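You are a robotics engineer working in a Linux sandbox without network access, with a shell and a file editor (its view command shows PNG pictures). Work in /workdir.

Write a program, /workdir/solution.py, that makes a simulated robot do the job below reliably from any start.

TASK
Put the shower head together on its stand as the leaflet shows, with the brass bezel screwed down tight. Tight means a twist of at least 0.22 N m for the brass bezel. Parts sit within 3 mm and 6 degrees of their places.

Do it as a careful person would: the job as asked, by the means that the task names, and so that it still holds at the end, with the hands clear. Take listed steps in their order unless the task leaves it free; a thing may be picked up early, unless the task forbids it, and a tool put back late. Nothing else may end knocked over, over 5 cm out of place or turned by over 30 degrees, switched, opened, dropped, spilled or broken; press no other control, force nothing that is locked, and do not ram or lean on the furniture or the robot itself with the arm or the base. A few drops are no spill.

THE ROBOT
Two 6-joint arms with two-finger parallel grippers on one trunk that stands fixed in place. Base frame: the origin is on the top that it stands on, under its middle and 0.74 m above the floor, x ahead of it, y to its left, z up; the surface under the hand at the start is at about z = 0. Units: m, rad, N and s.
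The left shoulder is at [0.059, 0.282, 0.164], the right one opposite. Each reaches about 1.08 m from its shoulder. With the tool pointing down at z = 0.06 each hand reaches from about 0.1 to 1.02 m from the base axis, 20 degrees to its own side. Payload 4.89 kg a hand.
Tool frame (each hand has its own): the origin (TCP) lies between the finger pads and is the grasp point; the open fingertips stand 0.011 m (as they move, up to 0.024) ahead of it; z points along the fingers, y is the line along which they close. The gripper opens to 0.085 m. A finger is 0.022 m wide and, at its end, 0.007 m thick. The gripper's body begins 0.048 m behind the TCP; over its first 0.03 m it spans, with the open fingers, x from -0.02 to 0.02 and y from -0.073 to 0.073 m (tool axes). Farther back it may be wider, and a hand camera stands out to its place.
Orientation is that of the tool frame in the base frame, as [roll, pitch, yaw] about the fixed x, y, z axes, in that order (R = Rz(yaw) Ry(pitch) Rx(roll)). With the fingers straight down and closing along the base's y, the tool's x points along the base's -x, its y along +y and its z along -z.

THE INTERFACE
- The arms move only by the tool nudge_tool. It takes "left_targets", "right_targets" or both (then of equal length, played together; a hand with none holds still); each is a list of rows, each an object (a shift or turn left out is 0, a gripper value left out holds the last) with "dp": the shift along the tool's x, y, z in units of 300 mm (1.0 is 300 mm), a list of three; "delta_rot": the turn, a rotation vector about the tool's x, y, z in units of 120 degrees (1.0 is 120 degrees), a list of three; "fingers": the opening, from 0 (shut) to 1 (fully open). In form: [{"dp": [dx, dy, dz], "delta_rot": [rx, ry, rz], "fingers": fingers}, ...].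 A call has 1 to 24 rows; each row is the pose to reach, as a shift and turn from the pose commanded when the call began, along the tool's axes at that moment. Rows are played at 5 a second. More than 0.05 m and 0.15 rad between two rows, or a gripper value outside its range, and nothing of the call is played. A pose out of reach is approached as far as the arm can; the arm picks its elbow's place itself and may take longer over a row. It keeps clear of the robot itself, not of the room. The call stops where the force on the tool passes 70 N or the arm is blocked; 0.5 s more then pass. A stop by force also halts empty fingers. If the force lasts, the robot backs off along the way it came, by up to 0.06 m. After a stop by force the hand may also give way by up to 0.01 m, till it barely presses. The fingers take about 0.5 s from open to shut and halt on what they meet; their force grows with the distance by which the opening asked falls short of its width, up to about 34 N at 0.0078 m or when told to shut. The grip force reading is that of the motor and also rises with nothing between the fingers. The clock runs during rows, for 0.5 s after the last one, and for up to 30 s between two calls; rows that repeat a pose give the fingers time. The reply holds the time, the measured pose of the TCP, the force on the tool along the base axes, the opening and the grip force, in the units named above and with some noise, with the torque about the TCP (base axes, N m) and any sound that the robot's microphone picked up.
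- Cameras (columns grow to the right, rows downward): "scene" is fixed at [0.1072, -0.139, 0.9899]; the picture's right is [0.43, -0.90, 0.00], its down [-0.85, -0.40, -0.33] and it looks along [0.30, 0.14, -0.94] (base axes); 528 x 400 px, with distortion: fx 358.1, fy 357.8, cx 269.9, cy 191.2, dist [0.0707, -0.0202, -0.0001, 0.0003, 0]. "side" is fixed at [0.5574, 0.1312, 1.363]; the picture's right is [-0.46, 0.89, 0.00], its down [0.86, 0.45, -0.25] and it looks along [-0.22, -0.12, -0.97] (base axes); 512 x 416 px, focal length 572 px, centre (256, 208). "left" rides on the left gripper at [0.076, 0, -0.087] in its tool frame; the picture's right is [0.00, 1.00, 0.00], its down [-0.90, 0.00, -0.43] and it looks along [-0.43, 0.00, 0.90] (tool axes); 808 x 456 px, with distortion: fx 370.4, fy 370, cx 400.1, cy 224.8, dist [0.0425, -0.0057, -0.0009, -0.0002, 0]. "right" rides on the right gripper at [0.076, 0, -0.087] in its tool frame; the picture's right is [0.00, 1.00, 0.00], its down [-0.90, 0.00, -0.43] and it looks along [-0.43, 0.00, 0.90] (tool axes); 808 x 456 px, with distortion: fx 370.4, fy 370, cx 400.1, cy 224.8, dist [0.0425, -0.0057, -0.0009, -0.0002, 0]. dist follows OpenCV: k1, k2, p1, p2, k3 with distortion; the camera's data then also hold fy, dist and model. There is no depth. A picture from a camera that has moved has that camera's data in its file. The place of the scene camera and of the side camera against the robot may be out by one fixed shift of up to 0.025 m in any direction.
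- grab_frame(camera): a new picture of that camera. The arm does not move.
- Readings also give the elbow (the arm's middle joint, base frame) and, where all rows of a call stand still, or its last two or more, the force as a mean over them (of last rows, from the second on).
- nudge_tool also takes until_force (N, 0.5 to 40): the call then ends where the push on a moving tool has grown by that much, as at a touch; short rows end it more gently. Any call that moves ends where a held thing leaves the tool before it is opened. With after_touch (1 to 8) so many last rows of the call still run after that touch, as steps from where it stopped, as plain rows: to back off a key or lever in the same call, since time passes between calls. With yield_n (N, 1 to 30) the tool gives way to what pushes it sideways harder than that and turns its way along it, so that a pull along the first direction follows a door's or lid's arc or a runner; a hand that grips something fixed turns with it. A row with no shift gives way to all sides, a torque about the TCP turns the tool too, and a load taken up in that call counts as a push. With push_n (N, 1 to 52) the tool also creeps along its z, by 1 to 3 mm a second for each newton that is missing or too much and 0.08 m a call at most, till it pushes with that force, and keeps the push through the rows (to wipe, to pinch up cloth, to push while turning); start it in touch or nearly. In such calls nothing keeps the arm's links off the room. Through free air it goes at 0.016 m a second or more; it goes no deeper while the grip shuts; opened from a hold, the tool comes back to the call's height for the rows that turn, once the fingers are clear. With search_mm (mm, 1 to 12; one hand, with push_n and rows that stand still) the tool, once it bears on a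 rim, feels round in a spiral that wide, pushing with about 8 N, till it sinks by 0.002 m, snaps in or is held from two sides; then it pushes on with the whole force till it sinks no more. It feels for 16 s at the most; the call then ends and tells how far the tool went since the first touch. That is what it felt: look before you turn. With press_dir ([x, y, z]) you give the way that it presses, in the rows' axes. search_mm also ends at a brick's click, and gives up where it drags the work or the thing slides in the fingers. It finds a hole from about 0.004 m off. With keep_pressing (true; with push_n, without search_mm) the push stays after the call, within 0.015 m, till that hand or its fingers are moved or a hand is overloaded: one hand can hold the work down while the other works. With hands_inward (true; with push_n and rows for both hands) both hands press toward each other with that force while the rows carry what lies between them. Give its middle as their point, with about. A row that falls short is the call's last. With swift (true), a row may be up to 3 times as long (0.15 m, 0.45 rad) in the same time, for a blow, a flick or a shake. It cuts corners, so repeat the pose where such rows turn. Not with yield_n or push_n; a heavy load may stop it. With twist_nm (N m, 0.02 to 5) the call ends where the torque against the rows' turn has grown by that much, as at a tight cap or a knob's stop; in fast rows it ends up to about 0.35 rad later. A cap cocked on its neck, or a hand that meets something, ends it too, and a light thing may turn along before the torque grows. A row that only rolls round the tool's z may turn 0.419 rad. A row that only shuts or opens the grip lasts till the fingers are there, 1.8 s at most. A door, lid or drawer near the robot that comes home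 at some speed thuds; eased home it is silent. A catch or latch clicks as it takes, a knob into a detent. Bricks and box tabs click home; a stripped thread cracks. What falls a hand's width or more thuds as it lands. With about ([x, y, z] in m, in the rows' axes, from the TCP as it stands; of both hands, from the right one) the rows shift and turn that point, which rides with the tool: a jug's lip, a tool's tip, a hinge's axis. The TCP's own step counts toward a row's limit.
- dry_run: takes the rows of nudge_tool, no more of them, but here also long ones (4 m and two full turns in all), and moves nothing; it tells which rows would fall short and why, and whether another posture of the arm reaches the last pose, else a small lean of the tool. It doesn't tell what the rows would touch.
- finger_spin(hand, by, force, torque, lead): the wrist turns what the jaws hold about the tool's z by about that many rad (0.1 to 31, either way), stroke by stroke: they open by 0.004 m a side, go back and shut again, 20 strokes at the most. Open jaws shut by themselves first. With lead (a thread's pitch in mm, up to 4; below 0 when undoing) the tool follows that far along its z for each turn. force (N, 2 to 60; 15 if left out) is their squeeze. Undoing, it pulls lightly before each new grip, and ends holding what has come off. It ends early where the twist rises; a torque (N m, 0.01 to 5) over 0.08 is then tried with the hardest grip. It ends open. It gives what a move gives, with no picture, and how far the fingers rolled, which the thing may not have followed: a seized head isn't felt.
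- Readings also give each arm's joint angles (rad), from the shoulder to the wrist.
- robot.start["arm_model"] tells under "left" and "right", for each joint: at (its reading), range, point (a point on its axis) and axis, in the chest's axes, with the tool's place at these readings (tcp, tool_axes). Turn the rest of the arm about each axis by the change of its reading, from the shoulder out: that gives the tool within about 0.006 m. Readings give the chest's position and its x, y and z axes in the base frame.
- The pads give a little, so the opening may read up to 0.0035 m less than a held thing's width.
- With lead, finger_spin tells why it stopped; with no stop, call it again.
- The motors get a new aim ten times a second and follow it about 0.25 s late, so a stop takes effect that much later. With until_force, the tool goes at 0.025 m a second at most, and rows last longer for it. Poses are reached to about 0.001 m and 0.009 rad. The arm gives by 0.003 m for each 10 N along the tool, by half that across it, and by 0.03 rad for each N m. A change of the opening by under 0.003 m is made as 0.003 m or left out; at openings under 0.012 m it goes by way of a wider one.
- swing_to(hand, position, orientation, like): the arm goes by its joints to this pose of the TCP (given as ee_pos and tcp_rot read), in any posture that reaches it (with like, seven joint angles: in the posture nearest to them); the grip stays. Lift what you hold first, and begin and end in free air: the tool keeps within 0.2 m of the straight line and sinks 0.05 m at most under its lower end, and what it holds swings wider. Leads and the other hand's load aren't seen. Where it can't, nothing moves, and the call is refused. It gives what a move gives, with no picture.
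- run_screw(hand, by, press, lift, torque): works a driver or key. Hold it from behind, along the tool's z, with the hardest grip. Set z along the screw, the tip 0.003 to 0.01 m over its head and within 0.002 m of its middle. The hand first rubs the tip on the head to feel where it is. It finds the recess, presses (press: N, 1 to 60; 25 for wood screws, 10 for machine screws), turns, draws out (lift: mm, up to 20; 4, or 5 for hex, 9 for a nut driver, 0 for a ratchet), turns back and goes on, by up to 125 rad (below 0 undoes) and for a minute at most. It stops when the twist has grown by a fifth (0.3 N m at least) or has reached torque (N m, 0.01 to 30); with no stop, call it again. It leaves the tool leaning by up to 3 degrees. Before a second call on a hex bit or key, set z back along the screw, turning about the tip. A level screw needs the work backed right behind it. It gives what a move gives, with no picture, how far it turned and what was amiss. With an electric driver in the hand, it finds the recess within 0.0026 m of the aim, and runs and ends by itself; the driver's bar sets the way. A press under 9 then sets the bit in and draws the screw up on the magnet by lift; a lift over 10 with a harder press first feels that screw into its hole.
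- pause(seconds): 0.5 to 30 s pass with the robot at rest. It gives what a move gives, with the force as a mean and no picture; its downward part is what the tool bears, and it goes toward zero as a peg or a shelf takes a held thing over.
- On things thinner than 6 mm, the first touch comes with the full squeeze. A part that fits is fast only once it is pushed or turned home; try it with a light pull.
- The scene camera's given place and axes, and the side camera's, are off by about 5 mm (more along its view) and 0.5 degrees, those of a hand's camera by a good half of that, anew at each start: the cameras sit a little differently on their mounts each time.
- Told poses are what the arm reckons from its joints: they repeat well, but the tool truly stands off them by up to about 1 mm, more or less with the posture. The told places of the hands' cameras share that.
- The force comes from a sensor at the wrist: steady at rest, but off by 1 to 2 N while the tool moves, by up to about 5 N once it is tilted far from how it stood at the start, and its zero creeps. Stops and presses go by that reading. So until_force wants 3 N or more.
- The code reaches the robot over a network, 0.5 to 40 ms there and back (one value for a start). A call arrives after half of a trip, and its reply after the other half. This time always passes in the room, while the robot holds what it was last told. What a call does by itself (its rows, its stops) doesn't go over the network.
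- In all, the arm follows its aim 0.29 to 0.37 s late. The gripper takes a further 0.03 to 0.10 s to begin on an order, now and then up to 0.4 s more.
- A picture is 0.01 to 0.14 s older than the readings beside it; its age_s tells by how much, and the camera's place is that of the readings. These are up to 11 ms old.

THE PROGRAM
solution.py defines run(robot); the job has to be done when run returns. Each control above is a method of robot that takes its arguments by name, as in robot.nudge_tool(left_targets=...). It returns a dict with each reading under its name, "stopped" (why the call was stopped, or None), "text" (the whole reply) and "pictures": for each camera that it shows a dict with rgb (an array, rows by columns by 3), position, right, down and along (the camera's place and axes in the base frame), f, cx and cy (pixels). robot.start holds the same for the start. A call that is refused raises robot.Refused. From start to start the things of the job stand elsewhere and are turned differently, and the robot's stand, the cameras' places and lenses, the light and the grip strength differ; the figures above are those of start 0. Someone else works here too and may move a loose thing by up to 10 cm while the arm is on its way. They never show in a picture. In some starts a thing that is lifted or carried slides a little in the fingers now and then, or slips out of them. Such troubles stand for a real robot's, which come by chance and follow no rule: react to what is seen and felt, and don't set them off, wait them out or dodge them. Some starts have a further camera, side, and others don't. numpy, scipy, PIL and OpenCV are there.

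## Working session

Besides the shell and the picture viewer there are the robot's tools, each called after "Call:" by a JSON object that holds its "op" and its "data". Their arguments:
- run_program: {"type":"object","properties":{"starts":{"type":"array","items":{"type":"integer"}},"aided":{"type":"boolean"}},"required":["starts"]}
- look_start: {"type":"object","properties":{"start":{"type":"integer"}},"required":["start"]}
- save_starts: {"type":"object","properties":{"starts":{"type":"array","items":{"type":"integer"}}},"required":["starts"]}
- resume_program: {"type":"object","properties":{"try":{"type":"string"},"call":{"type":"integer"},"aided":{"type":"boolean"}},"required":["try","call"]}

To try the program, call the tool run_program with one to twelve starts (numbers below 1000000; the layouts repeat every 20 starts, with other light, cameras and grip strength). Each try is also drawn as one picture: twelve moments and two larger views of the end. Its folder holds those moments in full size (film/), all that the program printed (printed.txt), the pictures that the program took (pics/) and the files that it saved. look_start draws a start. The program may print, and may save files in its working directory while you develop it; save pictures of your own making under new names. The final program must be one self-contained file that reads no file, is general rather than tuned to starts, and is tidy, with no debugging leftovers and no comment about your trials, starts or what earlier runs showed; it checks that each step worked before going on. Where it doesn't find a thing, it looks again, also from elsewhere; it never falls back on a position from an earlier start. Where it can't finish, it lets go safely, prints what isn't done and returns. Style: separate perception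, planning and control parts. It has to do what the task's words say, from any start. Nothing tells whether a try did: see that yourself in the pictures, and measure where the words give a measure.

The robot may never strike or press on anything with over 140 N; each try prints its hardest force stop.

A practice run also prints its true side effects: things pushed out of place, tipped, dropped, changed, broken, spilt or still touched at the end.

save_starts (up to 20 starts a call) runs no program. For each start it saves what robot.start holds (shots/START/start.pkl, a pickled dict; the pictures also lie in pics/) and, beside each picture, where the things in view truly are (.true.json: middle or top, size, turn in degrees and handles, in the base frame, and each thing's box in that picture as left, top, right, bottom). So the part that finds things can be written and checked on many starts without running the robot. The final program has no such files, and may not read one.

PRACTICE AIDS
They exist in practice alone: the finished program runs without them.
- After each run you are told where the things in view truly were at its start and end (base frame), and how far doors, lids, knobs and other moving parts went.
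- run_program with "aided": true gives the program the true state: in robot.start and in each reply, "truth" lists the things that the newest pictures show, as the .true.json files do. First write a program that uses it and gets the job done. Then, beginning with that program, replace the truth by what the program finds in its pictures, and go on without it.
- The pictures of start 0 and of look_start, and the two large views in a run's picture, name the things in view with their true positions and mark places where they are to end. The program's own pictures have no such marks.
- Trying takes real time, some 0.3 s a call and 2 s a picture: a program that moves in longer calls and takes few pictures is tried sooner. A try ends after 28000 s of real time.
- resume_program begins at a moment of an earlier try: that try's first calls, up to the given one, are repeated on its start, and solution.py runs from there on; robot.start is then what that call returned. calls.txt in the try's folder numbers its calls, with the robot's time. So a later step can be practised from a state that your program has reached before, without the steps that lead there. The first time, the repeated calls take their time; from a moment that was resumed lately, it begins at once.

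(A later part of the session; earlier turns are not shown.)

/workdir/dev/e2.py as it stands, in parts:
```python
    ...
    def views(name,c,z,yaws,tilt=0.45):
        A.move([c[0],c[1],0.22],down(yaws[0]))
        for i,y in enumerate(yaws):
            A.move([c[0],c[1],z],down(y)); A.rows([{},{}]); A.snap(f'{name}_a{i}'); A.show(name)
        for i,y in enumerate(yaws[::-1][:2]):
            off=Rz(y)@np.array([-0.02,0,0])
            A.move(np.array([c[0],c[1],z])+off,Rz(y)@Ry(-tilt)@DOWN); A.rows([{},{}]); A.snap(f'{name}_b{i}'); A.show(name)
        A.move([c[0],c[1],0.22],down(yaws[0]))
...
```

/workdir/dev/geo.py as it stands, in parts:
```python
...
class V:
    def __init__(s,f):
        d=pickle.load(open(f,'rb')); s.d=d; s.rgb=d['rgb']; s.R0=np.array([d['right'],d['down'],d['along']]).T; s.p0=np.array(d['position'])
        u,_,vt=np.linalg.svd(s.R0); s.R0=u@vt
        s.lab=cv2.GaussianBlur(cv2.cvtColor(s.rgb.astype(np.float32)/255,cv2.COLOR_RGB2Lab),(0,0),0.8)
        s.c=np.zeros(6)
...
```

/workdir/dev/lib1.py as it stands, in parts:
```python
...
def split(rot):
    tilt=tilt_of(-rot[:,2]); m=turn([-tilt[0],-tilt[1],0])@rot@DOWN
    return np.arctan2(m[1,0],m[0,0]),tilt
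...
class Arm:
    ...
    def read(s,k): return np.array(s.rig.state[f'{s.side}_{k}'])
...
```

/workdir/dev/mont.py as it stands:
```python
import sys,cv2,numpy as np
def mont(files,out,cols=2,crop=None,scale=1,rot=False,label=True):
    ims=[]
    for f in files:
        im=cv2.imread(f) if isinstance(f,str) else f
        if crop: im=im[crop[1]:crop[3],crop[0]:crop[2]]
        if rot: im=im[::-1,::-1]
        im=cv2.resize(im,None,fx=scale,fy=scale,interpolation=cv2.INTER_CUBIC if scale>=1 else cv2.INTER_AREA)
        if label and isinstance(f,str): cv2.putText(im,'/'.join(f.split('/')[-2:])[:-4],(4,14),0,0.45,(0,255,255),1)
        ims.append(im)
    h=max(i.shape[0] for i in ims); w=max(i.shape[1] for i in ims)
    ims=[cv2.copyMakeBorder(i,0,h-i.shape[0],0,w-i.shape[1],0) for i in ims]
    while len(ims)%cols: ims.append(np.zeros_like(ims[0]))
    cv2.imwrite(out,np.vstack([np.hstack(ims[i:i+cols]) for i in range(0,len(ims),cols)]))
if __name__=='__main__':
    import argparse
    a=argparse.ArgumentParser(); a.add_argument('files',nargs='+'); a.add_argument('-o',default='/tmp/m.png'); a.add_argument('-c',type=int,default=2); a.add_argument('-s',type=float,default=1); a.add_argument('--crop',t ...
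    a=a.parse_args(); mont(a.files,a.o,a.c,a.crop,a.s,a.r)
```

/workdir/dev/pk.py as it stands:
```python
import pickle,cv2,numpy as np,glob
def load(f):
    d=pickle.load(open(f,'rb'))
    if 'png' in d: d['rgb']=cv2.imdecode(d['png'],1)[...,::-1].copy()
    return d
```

View /tmp/m.png

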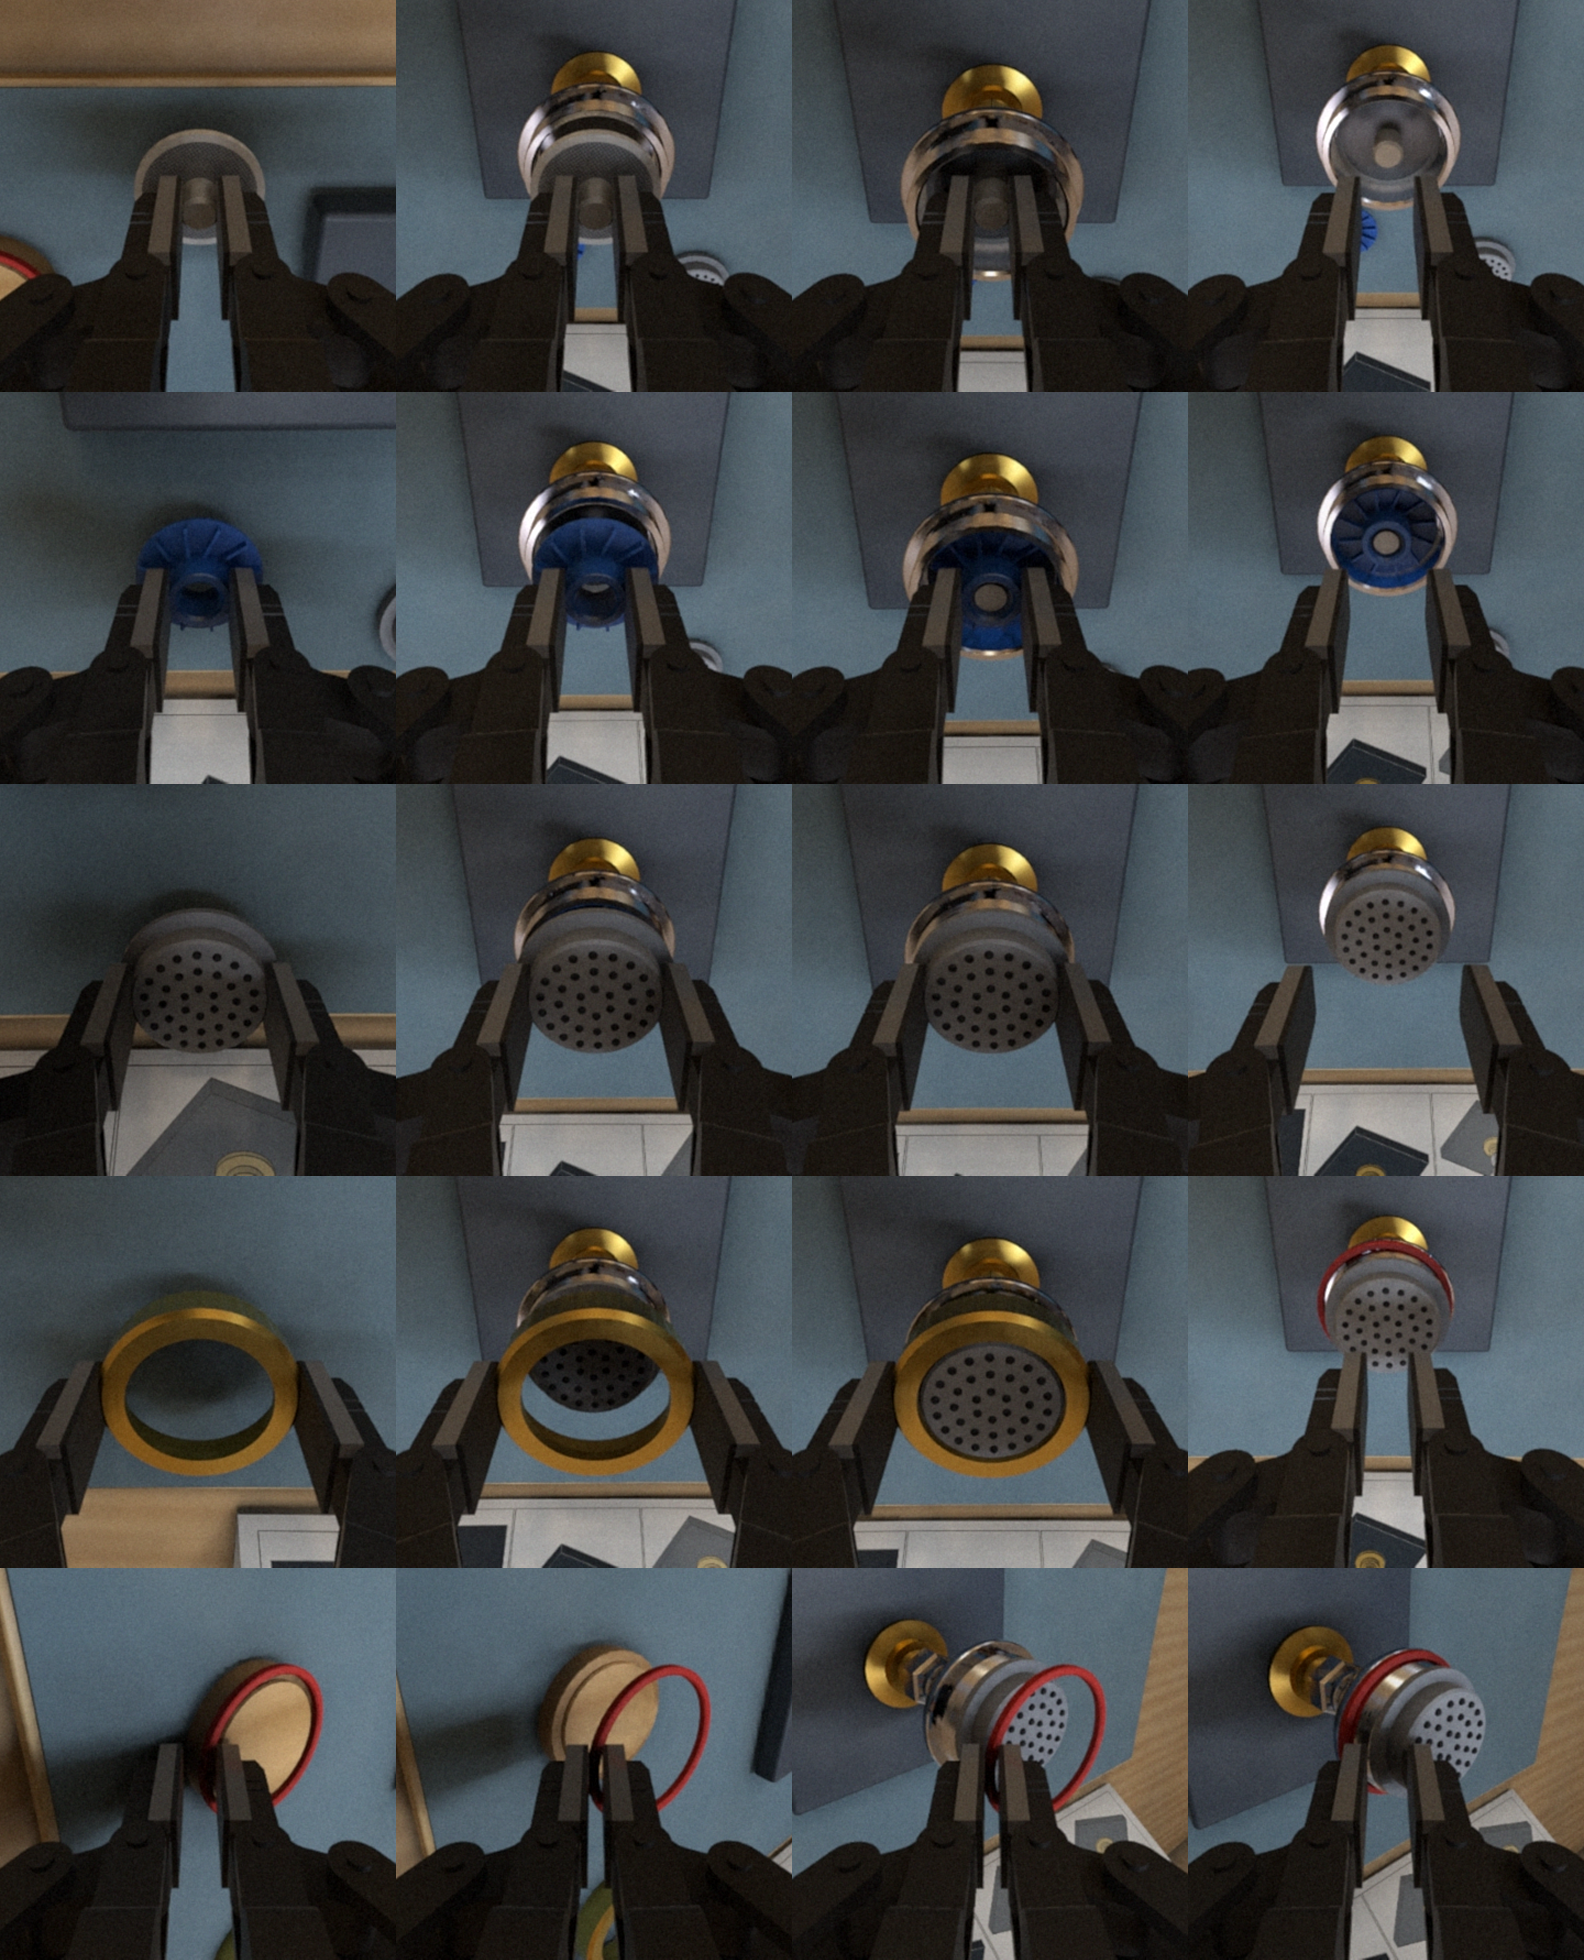

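```bash
mkdir -p /workdir/src; cd /workdir; cat > src/a_head.py <<'E'
"""Assemble the shower head on its stand: filter, swirl insert, nozzle plate, ring, bezel.

The file has four parts: the geometry of the things, perception (edge models fitted to
pictures of the hand cameras), planning (which hand, which attitude, which way) and control.
Units are m, rad, N and N m; places are in the base frame.
"""
from dataclasses import dataclass

import cv2
import numpy as np
from scipy.ndimage import map_coordinates, maximum_filter
from scipy.optimize import least_squares
from scipy.spatial.transform import Rotation

# ======================================================================================
# Geometry
# ======================================================================================

MM = 0.001
UP = np.array([0.0, 0.0, 1.0])
FINGERS_DOWN = np.diag([-1.0, 1.0, -1.0])
MAT_Z = 10 * MM


@dataclass(frozen=True)
class Shape:
    """A round thing, in mm above the middle of its foot."""
    name: str
    circles: tuple            # edges: (radius, height, offset to the outline of a round wall)
    solids: tuple             # tubes: (inner radius, outer radius, bottom, top)
    square: tuple = None      # a square edge: (half its side, height)
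    channels: tuple = (1.0, 1.0, 1.0)   # weights of L, a and b in which its edges show

    @property
    def radius(self):
        return max(solid[1] for solid in self.solids) * MM

    @property
    def height(self):
        return max(solid[3] for solid in self.solids) * MM


STAND = Shape('stand', ((24.1, 21.6, 0), (30.2, 89.4, 0), (25.6, 104.1, 0)),
              ((0, 12, 23, 62), (0, 20, 62, 75), (0, 30, 80, 91), (23, 25.6, 91, 104)), (70, 16.1))
FILTER = Shape('filter screen', ((22, 4, 0), (19.2, 4, 0), (6.1, 17, 0)),
               ((0, 22, 0, 4), (0, 6.1, 4, 17)))
SWIRL = Shape('swirl insert', ((22, 2, 0), (10, 16, 0), (7, 16, 0)),
              ((6.5, 22, 0, 2), (6.5, 10, 2, 16)))
NOZZLE = Shape('nozzle plate', ((25.5, 5, 0), (21, 15, 0), (21, 5, 0)),
               ((0, 25.5, 3, 5), (0, 21, 5, 15)))
RING = Shape('sealing ring', ((27.9, 1.7, 1.7), (27.9, 1.7, -1.7)), ((26.2, 29.6, 0, 3.4),),
             channels=(0.0, 1.0, 0.0))
PUCK = Shape('holder of the ring', ((23.5, 11, 0),), ((0, 28, 0, 9), (0, 23.5, 9, 11)))
BEZEL = Shape('brass bezel', ((30, 13, 0), (21.8, 15, 0), (30, 0, 0)),
              ((26, 30, 0, 13), (21.8, 28.1, 12, 15)))


def turn(vector):
    return Rotation.from_rotvec(vector).as_matrix()


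def unit(vectors):
    return vectors / np.maximum(np.linalg.norm(vectors, axis=-1, keepdims=True), 1e-12)


def tilt_of(axis):
    """The level rotation vector that takes the vertical to this axis."""
    pivot = np.cross(UP, axis)[:2]
    return unit(pivot) * np.arctan2(np.linalg.norm(pivot), axis[2])


def pose_at(place, tilt=(0.0, 0.0), yaw=0.0):
    """A thing's pose: the middle of its foot, its tilt and its yaw, as six numbers."""
    return np.array([*place, *tilt, yaw], float)


def axes_of(poses):
    """The rotation matrix of one pose, or those of many."""
    return turn(poses[..., 3:] * [1, 1, 0]) @ turn(poses[..., 3:] * UP)


def placed(points, poses):
    """Points of a thing in the base frame, for one pose or many."""
    return points @ np.swapaxes(axes_of(poses), -1, -2) + poses[..., None, :3]


def tip_ahead(opening):
    """How far the fingertips stand ahead of the TCP; they swing on a link."""
    return np.sqrt(0.0575 ** 2 - (opening / 2 - 0.0055) ** 2) - 0.033


def box_corners(xs, ys, zs):
    return np.array([(x, y, z) for x in xs for y in ys for z in zs])


E
cat > src/b_perception.py <<'E'
# ======================================================================================
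# Perception
# ======================================================================================

class View:
    """A picture of a hand camera, with the correction of the camera's mount."""

    def __init__(self, picture, tcp, axes, opening, mount):
        self.mount = mount
        self.lens = [picture[key] for key in ('f', 'fy', 'cx', 'cy', 'dist')]
        self.origin = np.array(picture['position'])
        left, _, right = np.linalg.svd(np.array([picture[k] for k in ('right', 'down', 'along')]).T)
        self.axes = left @ right
        self.rgb = np.asarray(picture['rgb'], np.float32) / 255
        self.lab = cv2.GaussianBlur(cv2.cvtColor(self.rgb, cv2.COLOR_RGB2Lab), (0, 0), 0.8)
        self.free = self._past_fingers(tcp, axes, opening)

    def _past_fingers(self, tcp, axes, opening):
        """The mask of the pixels that the hand's own fingers leave free."""
        free = np.zeros(self.rgb.shape[:2], np.uint8)
        free[3:-3, 3:-3] = 1
        inner, tip = opening / 2, tip_ahead(opening)
        pad = box_corners((-0.012, 0.012), (inner, inner + 0.008), (tip, tip - 0.038))
        link = np.vstack([box_corners((-0.012, 0.012), (inner + 0.004, inner + 0.016), (tip - 0.018,)),
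                          box_corners((-0.02, 0.016), (inner, 0.075), (-0.035, -0.05))])
        for solid in (pad, link):
            for side in (1, -1):
                corners = self.project(tcp + (solid * [1, side, 1]) @ axes.T)
                cv2.fillConvexPoly(free, cv2.convexHull(np.round(corners).astype(np.int32)), 0)
        return cv2.erode(free, np.ones((3, 3), np.uint8))

    def project(self, points, mount=None):
        mount = self.mount if mount is None else mount
        fx, fy, cx, cy, (k1, k2, p1, p2, k3) = self.lens
        seen = ((points - self.origin) @ self.axes - mount[:3]) @ turn(mount[3:])
        depth = np.maximum(seen[..., 2], 0.01)
        x, y = seen[..., 0] / depth, seen[..., 1] / depth
        r2 = np.minimum(x * x + y * y, 3.0)
        radial = 1 + r2 * (k1 + r2 * (k2 + r2 * k3))
        return np.stack([fx * (x * radial + 2 * p1 * x * y + p2 * (r2 + 2 * x * x)) + cx,
                         fy * (y * radial + 2 * p2 * x * y + p1 * (r2 + 2 * y * y)) + cy], -1)

    def sees(self, points):
        return sample(self.free, self.project(points), order=0) > 0

    def normals(self, points, tangents, mount=None):
        """The pixels of edge points, and the directions across the edge there."""
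        pixels = self.project(points, mount)
        along = unit(self.project(points + 0.1 * MM * tangents, mount) - pixels)
        return pixels, along[..., ::-1] * [1, -1]


def sample(image, pixels, order=1):
    where = [pixels[..., 1], pixels[..., 0]]
    if image.ndim == 2:
        return map_coordinates(image, where, order=order)
    return np.stack([map_coordinates(plane, where, order=order) for plane in cv2.split(image)], -1)


def edge_field(image, valid, blur):
    """Per pixel, the doubled angle of the colour gradient as a vector; a clear edge has length 1."""
    smooth = cv2.GaussianBlur(image, (0, 0), blur)
    gx, gy = cv2.Sobel(smooth, cv2.CV_32F, 1, 0), cv2.Sobel(smooth, cv2.CV_32F, 0, 1)
    power = (gx * gx + gy * gy).sum(-1)
    scale = valid / (power + 12 * np.median(power[valid > 0]) + 1e-6)
    return np.dstack([(gx * gx - gy * gy).sum(-1) * scale, (2 * gx * gy).sum(-1) * scale]).astype(np.float32)


def hidden(points, eye, shape, pose):
    """Which of the points the shape at this pose hides from the eye."""
    axes = axes_of(pose)
    points, eye = (points - pose[:3]) @ axes / MM, (eye - pose[:3]) @ axes / MM
    slope = (eye - points)[:, :2] / np.maximum(eye[2] - points[:, 2:], 1.0)
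    covered = np.zeros(len(points), bool)
    for inner, outer, bottom, top in shape.solids:
        for height in np.linspace(bottom, top, 6):
            rise = height - points[:, 2]
            radius = np.linalg.norm(points[:, :2] + slope * rise[:, None], axis=1)
            covered |= (rise > 1.8) & (radius > inner - 0.3) & (radius < outer + 0.3)
    return covered


def edges_of(shape, eye):
    """Points and tangents along the shape's edges, in its own frame, as seen from the eye."""
    points, tangents = [], []
    for radius, height, wall in shape.circles:
        angle = np.linspace(0, 2 * np.pi, int(20 + 2.5 * radius), endpoint=False)
        outward = np.stack([np.cos(angle), np.sin(angle), 0 * angle], 1)
        line, along = (radius * outward + height * UP) * MM, np.cross(UP, outward)
        points.append(line + wall * MM * unit(np.cross(along, eye - line)))
        tangents.append(along)
    if shape.square:
        half, height = shape.square
        side = np.array([(half, y, height) for y in np.linspace(-0.9, 0.9, 36) * half]) * MM
        for quarter in (turn(k * np.pi / 2 * UP) for k in range(4)):
            points.append(side @ quarter.T)
            tangents.append(np.tile(quarter[:, 1], (len(side), 1)))
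    return np.vstack(points), np.vstack(tangents)


def visible_edges(view, shape, pose, others=()):
    """Those edges that neither the shape, the other things nor the fingers hide."""
    points, tangents = edges_of(shape, (view.origin - pose[:3]) @ axes_of(pose))
    world = placed(points, pose)
    keep = view.sees(world)
    for thing in ((shape, pose), *others):
        keep &= ~hidden(world, view.origin, *thing)
    return points[keep], tangents[keep]


def edge_agreement(view, field, edges, poses):
    """For each pose, how well the edges run along edges of the picture (1 at best)."""
    points, tangents = edges
    pixels, across = view.normals(placed(points, poses), tangents @ np.swapaxes(axes_of(poses), -1, -2))
    found = sample(field, pixels)
    nx, ny = across[..., 0], across[..., 1]
    return (found[..., 0] * (nx * nx - ny * ny) + found[..., 1] * 2 * nx * ny).sum(-1) / max(len(points), 20)


def search_pose(views, shape, guess, spread, others=()):
    """The pose near the guess that agrees best with the pictures, by a shrinking random search."""
    rng = np.random.default_rng(0)
    fields = [edge_field(view.lab * np.float32(shape.channels), view.free, 1.0) for view in views]
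    elite, best = None, guess
    for count in (2500, 600, 600, 600, 600):
        if elite is None:
            poses = guess + spread * rng.standard_normal((count, 6))
        else:
            a, b, c = elite[rng.integers(len(elite), size=(3, count))]
            poses = a + 0.5 * (b - c) + 0.05 * spread * rng.standard_normal((count, 6))
        poses[0] = best
        score = np.mean([edge_agreement(view, field, visible_edges(view, shape, best, others), poses)
                         for view, field in zip(views, fields)], 0)
        score -= 0.004 * (((poses - guess) / np.maximum(spread, 1e-9)) ** 2).sum(1)
        elite = poses[np.argsort(-score)[:20]]
        best = elite[0]
    return best


def match_edges(view, shape, pose, reach, others=()):
    """For the visible edge points, the nearest clear edge of the picture within reach (pixels)."""
    points, tangents = visible_edges(view, shape, pose, others)
    pixels, across = view.normals(placed(points, pose), tangents @ axes_of(pose).T)
    steps = np.arange(-reach - 1, reach + 1.01, 0.5)
    colours = sample(view.lab, pixels[:, None] + steps[:, None] * across[:, None]) * shape.channels
    slope = np.linalg.norm(colours[:, 2:] - colours[:, :-2], axis=2)
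    before, middle, after, steps = slope[:, :-2], slope[:, 1:-1], slope[:, 2:], steps[2:-2]
    merit = ((middle >= before) & (middle > after)) * np.sqrt(middle) * np.exp(-(steps / reach) ** 2)
    pick = (np.arange(len(points)), merit.argmax(1))
    bend = np.minimum(before[pick] - 2 * middle[pick] + after[pick], -1e-6)
    offset = steps[pick[1]] + 0.25 * (before[pick] - after[pick]) / bend
    found = merit[pick] > 0.7
    return points[found], (pixels + offset[:, None] * across)[found], across[found]


def adjust(views, matches, guess, spread, start, mount_spread=np.zeros(6)):
    """The pose and the camera's mount that lay the edge points on their matches."""
    prior, scale = np.r_[guess, views[0].mount], np.r_[spread, mount_spread]
    loose = scale > 0

    def values(z):
        full = prior.copy()
        full[loose] += z * scale[loose]
        return full[:6], full[6:]

    def misses(z):
        pose, mount = values(z)
        gaps = [((view.project(placed(points, pose), mount) - pixels) * across).sum(1)
                for view, (points, pixels, across) in zip(views, matches)]
        gaps = np.concatenate(gaps) / 0.6
        return np.r_[np.sign(gaps) * np.sqrt(np.log1p(gaps ** 2)), z]

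    first = (np.r_[start, views[0].mount] - prior)[loose] / scale[loose]
    return values(least_squares(misses, first, max_nfev=40).x)


@dataclass
class Sighting:
    pose: np.ndarray
    quality: float


def measure(views, shape, guess, spread, others=()):
    """Fit the shape to the pictures; spread tells how far each number of the guess may be out."""
    spread = np.asarray(spread, float)
    pose = search_pose(views, shape, guess, spread, others)
    for reach in (2.5, 1.5):
        matches = [match_edges(view, shape, pose, reach, others) for view in views]
        pose, _ = adjust(views, matches, guess, spread, pose)
    fields = [edge_field(view.lab * np.float32(shape.channels), view.free, 0.6) for view in views]
    quality = np.mean([edge_agreement(view, field, visible_edges(view, shape, pose, others), pose)
                       for view, field in zip(views, fields)])
    return Sighting(pose, float(quality))


def calibrate(views, stand):
    """The stand's pose and the camera's mount, from pictures taken all round the stand."""
    spread = np.array([0.004, 0.004, 0.003, 0, 0, 0.02])
    poses = [measure([view], STAND, stand, spread).pose for view in views]
    matches = [match_edges(view, STAND, pose, 2.0) for view, pose in zip(views, poses)]
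    spread, mount_spread = np.array([0.01, 0.01, 0.0005, 0, 0, 0.05]), np.repeat([0.003, 0.005], 3)
    pose = stand
    for _ in range(3):
        pose, mount = adjust(views, matches, stand, spread, pose, mount_spread)
        for view in views:
            view.mount = mount
        matches = [match_edges(view, STAND, pose, 1.5) for view in views]
    return pose, mount


E
cat > dev/t.py <<'E'
import sys,glob,os,time; sys.path.insert(0,'/workdir/dev')
from pk import load
from mont import mont
for f in sorted(glob.glob('/workdir/src/[a-c]_*.py')): exec(compile(open(f).read(),f,'exec'))
np.set_printoptions(precision=2,suppress=True,linewidth=200)
def V(f,mount=np.zeros(6)):
    d=load(f); v=View(d,d['tcp'],d['R'],float(d['opening']),mount); v.d=d; return v
RUNS=[r for r in sorted(glob.glob('/workdir/runs/02[678]_*')) if os.path.exists(r+'/stand_right_80.pkl')]
def truth(r):
    T={}
    for s in('left','right'):
        for t in load(f'{r}/survey_{s}.pkl')['truth']: T[t['name']]=t
    T['stand']=np.array(T['sealing ring']['centre'])*[1,1,0]+[0.02,0.205,0.01]
    return T
def draw(v,things,half=None,sc=3,gain=1.0,others=()):
    im=np.clip(v.rgb[...,::-1]*255*gain,0,255).astype(np.uint8); im[v.free==0,2]+=40
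    c=v.project(things[0][1][:3]+UP*things[0][0].height/2) if half else None
    if half:
        M=np.array([[sc,0,(half-c[0])*sc],[0,sc,(half-c[1])*sc]]); im=cv2.warpAffine(im,M,(2*half*sc,2*half*sc),flags=cv2.INTER_CUBIC)
    else: M=np.array([[sc,0,0],[0,sc,0.]]); im=cv2.warpAffine(im,M,(808*sc,456*sc),flags=cv2.INTER_CUBIC)
    for sh,p in things:
        for u in v.project(placed(visible_edges(v,sh,p,others)[0],p)): cv2.circle(im,tuple(np.round(M@[*u,1]).astype(int)),1,(0,255,0),-1)
    return im
E
cat > dev/t1.py <<'E'
from t import *
import pickle
out={}; ims=[]
for r in RUNS:
    T=truth(r)
    for s in('left','right'):
        vs=[V(f'{r}/stand_{s}_{y}.pkl') for y in(0,-80,80)]
        t0=time.time(); pose,mount=calibrate(vs,pose_at(T['stand']+[0.003,-0.003,0]))
        res=np.concatenate([((v.project(placed(p,pose))-u)*n).sum(1) for v in vs for p,u,n in[match_edges(v,STAND,pose,1.5)]])
        print(r[-8:],s[0],(pose[:3]-T['stand'])*1e3,'yaw %.2f'%np.degrees(pose[5]),mount[:3]*1e3,np.degrees(mount[3:]),'res %.2f n %d t %.1f'%(np.median(abs(res)),len(res),time.time()-t0))
        out[r,s]=(pose,mount)
        if len(ims)<12 and s=='left': ims+=[draw(v,[(STAND,pose)],150,2) for v in vs]
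pickle.dump(out,open('/tmp/cal.pkl','wb')); mont(ims,'/tmp/m.png',3)
E
cd dev; python3 t1.py
```

```text
_start11 l [-0.4  -0.48 -0.02] yaw 0.15 [ 2.05 -1.9   3.29] [-0.01 -0.02  0.05] res 0.23 n 875 t 1.1
_start11 r [ 1.14  0.61 -0.02] yaw 0.02 [-2.06 -0.26 -3.53] [-0.16  0.06 -0.19] res 0.26 n 871 t 1.0
_start18 l [-0.28  1.02  0.13] yaw -0.22 [ 1.21 -0.3  -0.09] [ 0.01 -0.08  0.19] res 0.18 n 881 t 1.1
_start18 r [ 1.19 -0.66 -0.13] yaw 0.14 [1.53 0.02 1.88] [-0.16  0.33  0.05] res 0.28 n 859 t 1.1
start100 l [0.21 0.05 0.19] yaw -0.17 [-2.35 -1.05  5.3 ] [-0.2   0.03  0.09] res 0.23 n 850 t 1.1
start100 r [-0.47  0.02  0.03] yaw -0.25 [-0.88  3.58  0.1 ] [ 0.17 -0.27 -0.2 ] res 0.27 n 872 t 1.0
start102 l [-0.58 -0.48 -0.04] yaw -0.58 [2.51 1.05 1.08] [ 0.13 -0.12  0.47] res 0.19 n 871 t 1.1
start102 r [0.56 1.06 0.05] yaw 0.33 [ 0.03 -0.33 -2.75] [-0.24 -0.05 -0.09] res 0.21 n 873 t 1.0
start105 l [0.45 0.33 0.14] yaw 0.25 [-0.58  0.62 -3.1 ] [-0.04  0.14  0.08] res 0.26 n 873 t 1.1
start105 r [-0.29  0.71 -0.04] yaw 0.34 [0.33 1.02 3.24] [-0.01 -0.3  -0.04] res 0.26 n 883 t 1.1
start106 l [ 0.39  0.34 -0.1 ] yaw -0.09 [1.78 1.36 0.66] [ 0.04 -0.05  0.26] res 0.25 n 867 t 1.1
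start106 r [ 0.11 -1.24  0.02] yaw -0.24 [ 2.95 -1.45  3.01] [-0.21  0.04 -0.13] res 0.17 n 869 t 1.1
start107 l [-0.83 -0.1  -0.11] yaw -0.32 [0.83 1.77 0.64] [-0.33 -0.14  0.21] res 0.22 n 870 t 1.1
start107 r [1.04 0.06 0.03] yaw -0.36 [ 3.24  1.18 -2.79] [ 0.17 -0.03  0.11] res 0.18 n 875 t 1.0
start108 l [-0.21 -0.43 -0.03] yaw -0.23 [ 0.23 -0.74  0.39] [-0.31  0.29 -0.17] res 0.20 n 864 t 1.1
start108 r [0.41 1.22 0.01] yaw -1.00 [3.6  2.08 0.99] [ 0.06 -0.26  0.65] res 0.20 n 877 t 1.0
start109 l [0.97 0.21 0.12] yaw -0.36 [ 3.12 -1.89 -3.29] [-0.01 -0.13  0.36] res 0.28 n 881 t 1.1
start109 r [-1.05  0.15 -0.09] yaw 0.02 [-2.26 -0.7   1.  ] [0.03 0.31 0.04] res 0.20 n 863 t 1.1
start110 l [-0.51 -0.62  0.06] yaw -0.02 [ 0.55 -0.37 -2.24] [-0.35 -0.1   0.17] res 0.28 n 878 t 1.2
start110 r [-0.5   0.88 -0.  ] yaw -0.45 [ 0.14 -3.27  0.28] [-0.2  -0.24  0.42] res 0.30 n 866 t 1.1
start112 l [-0.95 -0.15 -0.01] yaw 0.65 [-4.02 -4.33 -6.46] [ 0.05  0.3  -0.24] res 0.26 n 866 t 1.1
start112 r [ 0.17  0.5  -0.01] yaw 0.50 [ 0.34 -1.63 -3.49] [-0.21  0.38 -0.41] res 0.25 n 881 t 1.1
start113 l [0.89 0.36 0.12] yaw -0.07 [-1.14 -1.24 -1.82] [-0.18  0.1   0.19] res 0.26 n 868 t 1.3
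start113 r [-0.83 -0.37  0.14] yaw 0.25 [ 0.64  0.28 -1.65] [ 0.33 -0.19 -0.27] res 0.24 n 874 t 1.5
start114 l [-0.72  0.07 -0.09] yaw -0.04 [-0.35 -0.46  0.72] [-0.31  0.13  0.23] res 0.22 n 873 t 1.3
start114 r [ 1.38  0.19 -0.01] yaw -0.29 [ 1.37  1.22 -3.17] [-0.13 -0.34  0.19] res 0.24 n 869 t 1.5
start115 l [ 0.29 -1.35 -0.  ] yaw -0.31 [ 0.83 -2.91 -1.92] [-0.26  0.24  0.2 ] res 0.25 n 857 t 1.4
start115 r [-0.45  1.15  0.08] yaw 0.39 [ 0.9  -1.59  6.22] [-0.11  0.06 -0.5 ] res 0.26 n 867 t 1.4
start116 l [ 0.23  0.41 -0.01] yaw 0.10 [ 2.73 -1.4  -0.32] [0.21 0.24 0.09] res 0.23 n 863 t 1.2
start116 r [ 0.17 -0.98  0.  ] yaw 0.40 [-3.3  -1.14  0.76] [ 0.04  0.11 -0.01] res 0.17 n 866 t 1.0
start117 l [ 0.62  0.62 -0.02] yaw -0.61 [ 4.05 -0.82 -1.65] [-0.42 -0.2   0.52] res 0.25 n 857 t 1.1
start117 r [-0.39 -1.03  0.01] yaw -0.27 [-1.44  2.34  1.74] [-0.48  0.11  0.46] res 0.26 n 857 t 1.1
start119 l [ 0.15 -1.17 -0.2 ] yaw -0.09 [-0.97 -1.39  0.86] [-0.11  0.09 -0.01] res 0.28 n 879 t 1.1
start119 r [0.08 0.31 0.05] yaw 0.17 [-0.86  0.94 -1.78] [-0.24  0.12  0.14] res 0.30 n 860 t 1.1
start121 l [0.32 1.13 0.01] yaw 0.11 [-2.01 -1.11  5.44] [0.1  0.   0.03] res 0.25 n 868 t 1.1
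start121 r [-0.34 -0.9   0.44] yaw 0.23 [ 0.59 -0.19 -2.88] [ 0.05  0.15 -0.16] res 0.28 n 878 t 1.0
start123 l [ 1.21 -0.06  0.1 ] yaw -0.53 [-0.65  2.61  0.9 ] [-0.14 -0.2   0.59] res 0.23 n 878 t 1.1
start123 r [-0.66 -0.6  -0.  ] yaw 0.12 [-0.88  1.87  3.  ] [0.23 0.03 0.1 ] res 0.25 n 865 t 1.1
start124 l [-0.72  0.23 -0.08] yaw 0.53 [ 2.07 -1.69 -3.82] [ 0.05  0.1  -0.24] res 0.21 n 866 t 1.1
start124 r [1.52 0.26 0.1 ] yaw -0.28 [0.48 1.27 4.27] [-0.19 -0.15  0.23] res 0.20 n 872 t 1.1
start131 l [ 0.54 -0.13 -0.08] yaw -0.07 [-0.21 -5.61  1.52] [-0.07  0.04  0.31] res 0.22 n 856 t 1.3
start131 r [-0.74  0.53  0.06] yaw -0.34 [-0.58  0.    7.77] [-0.04 -0.21  0.15] res 0.26 n 873 t 1.3
```

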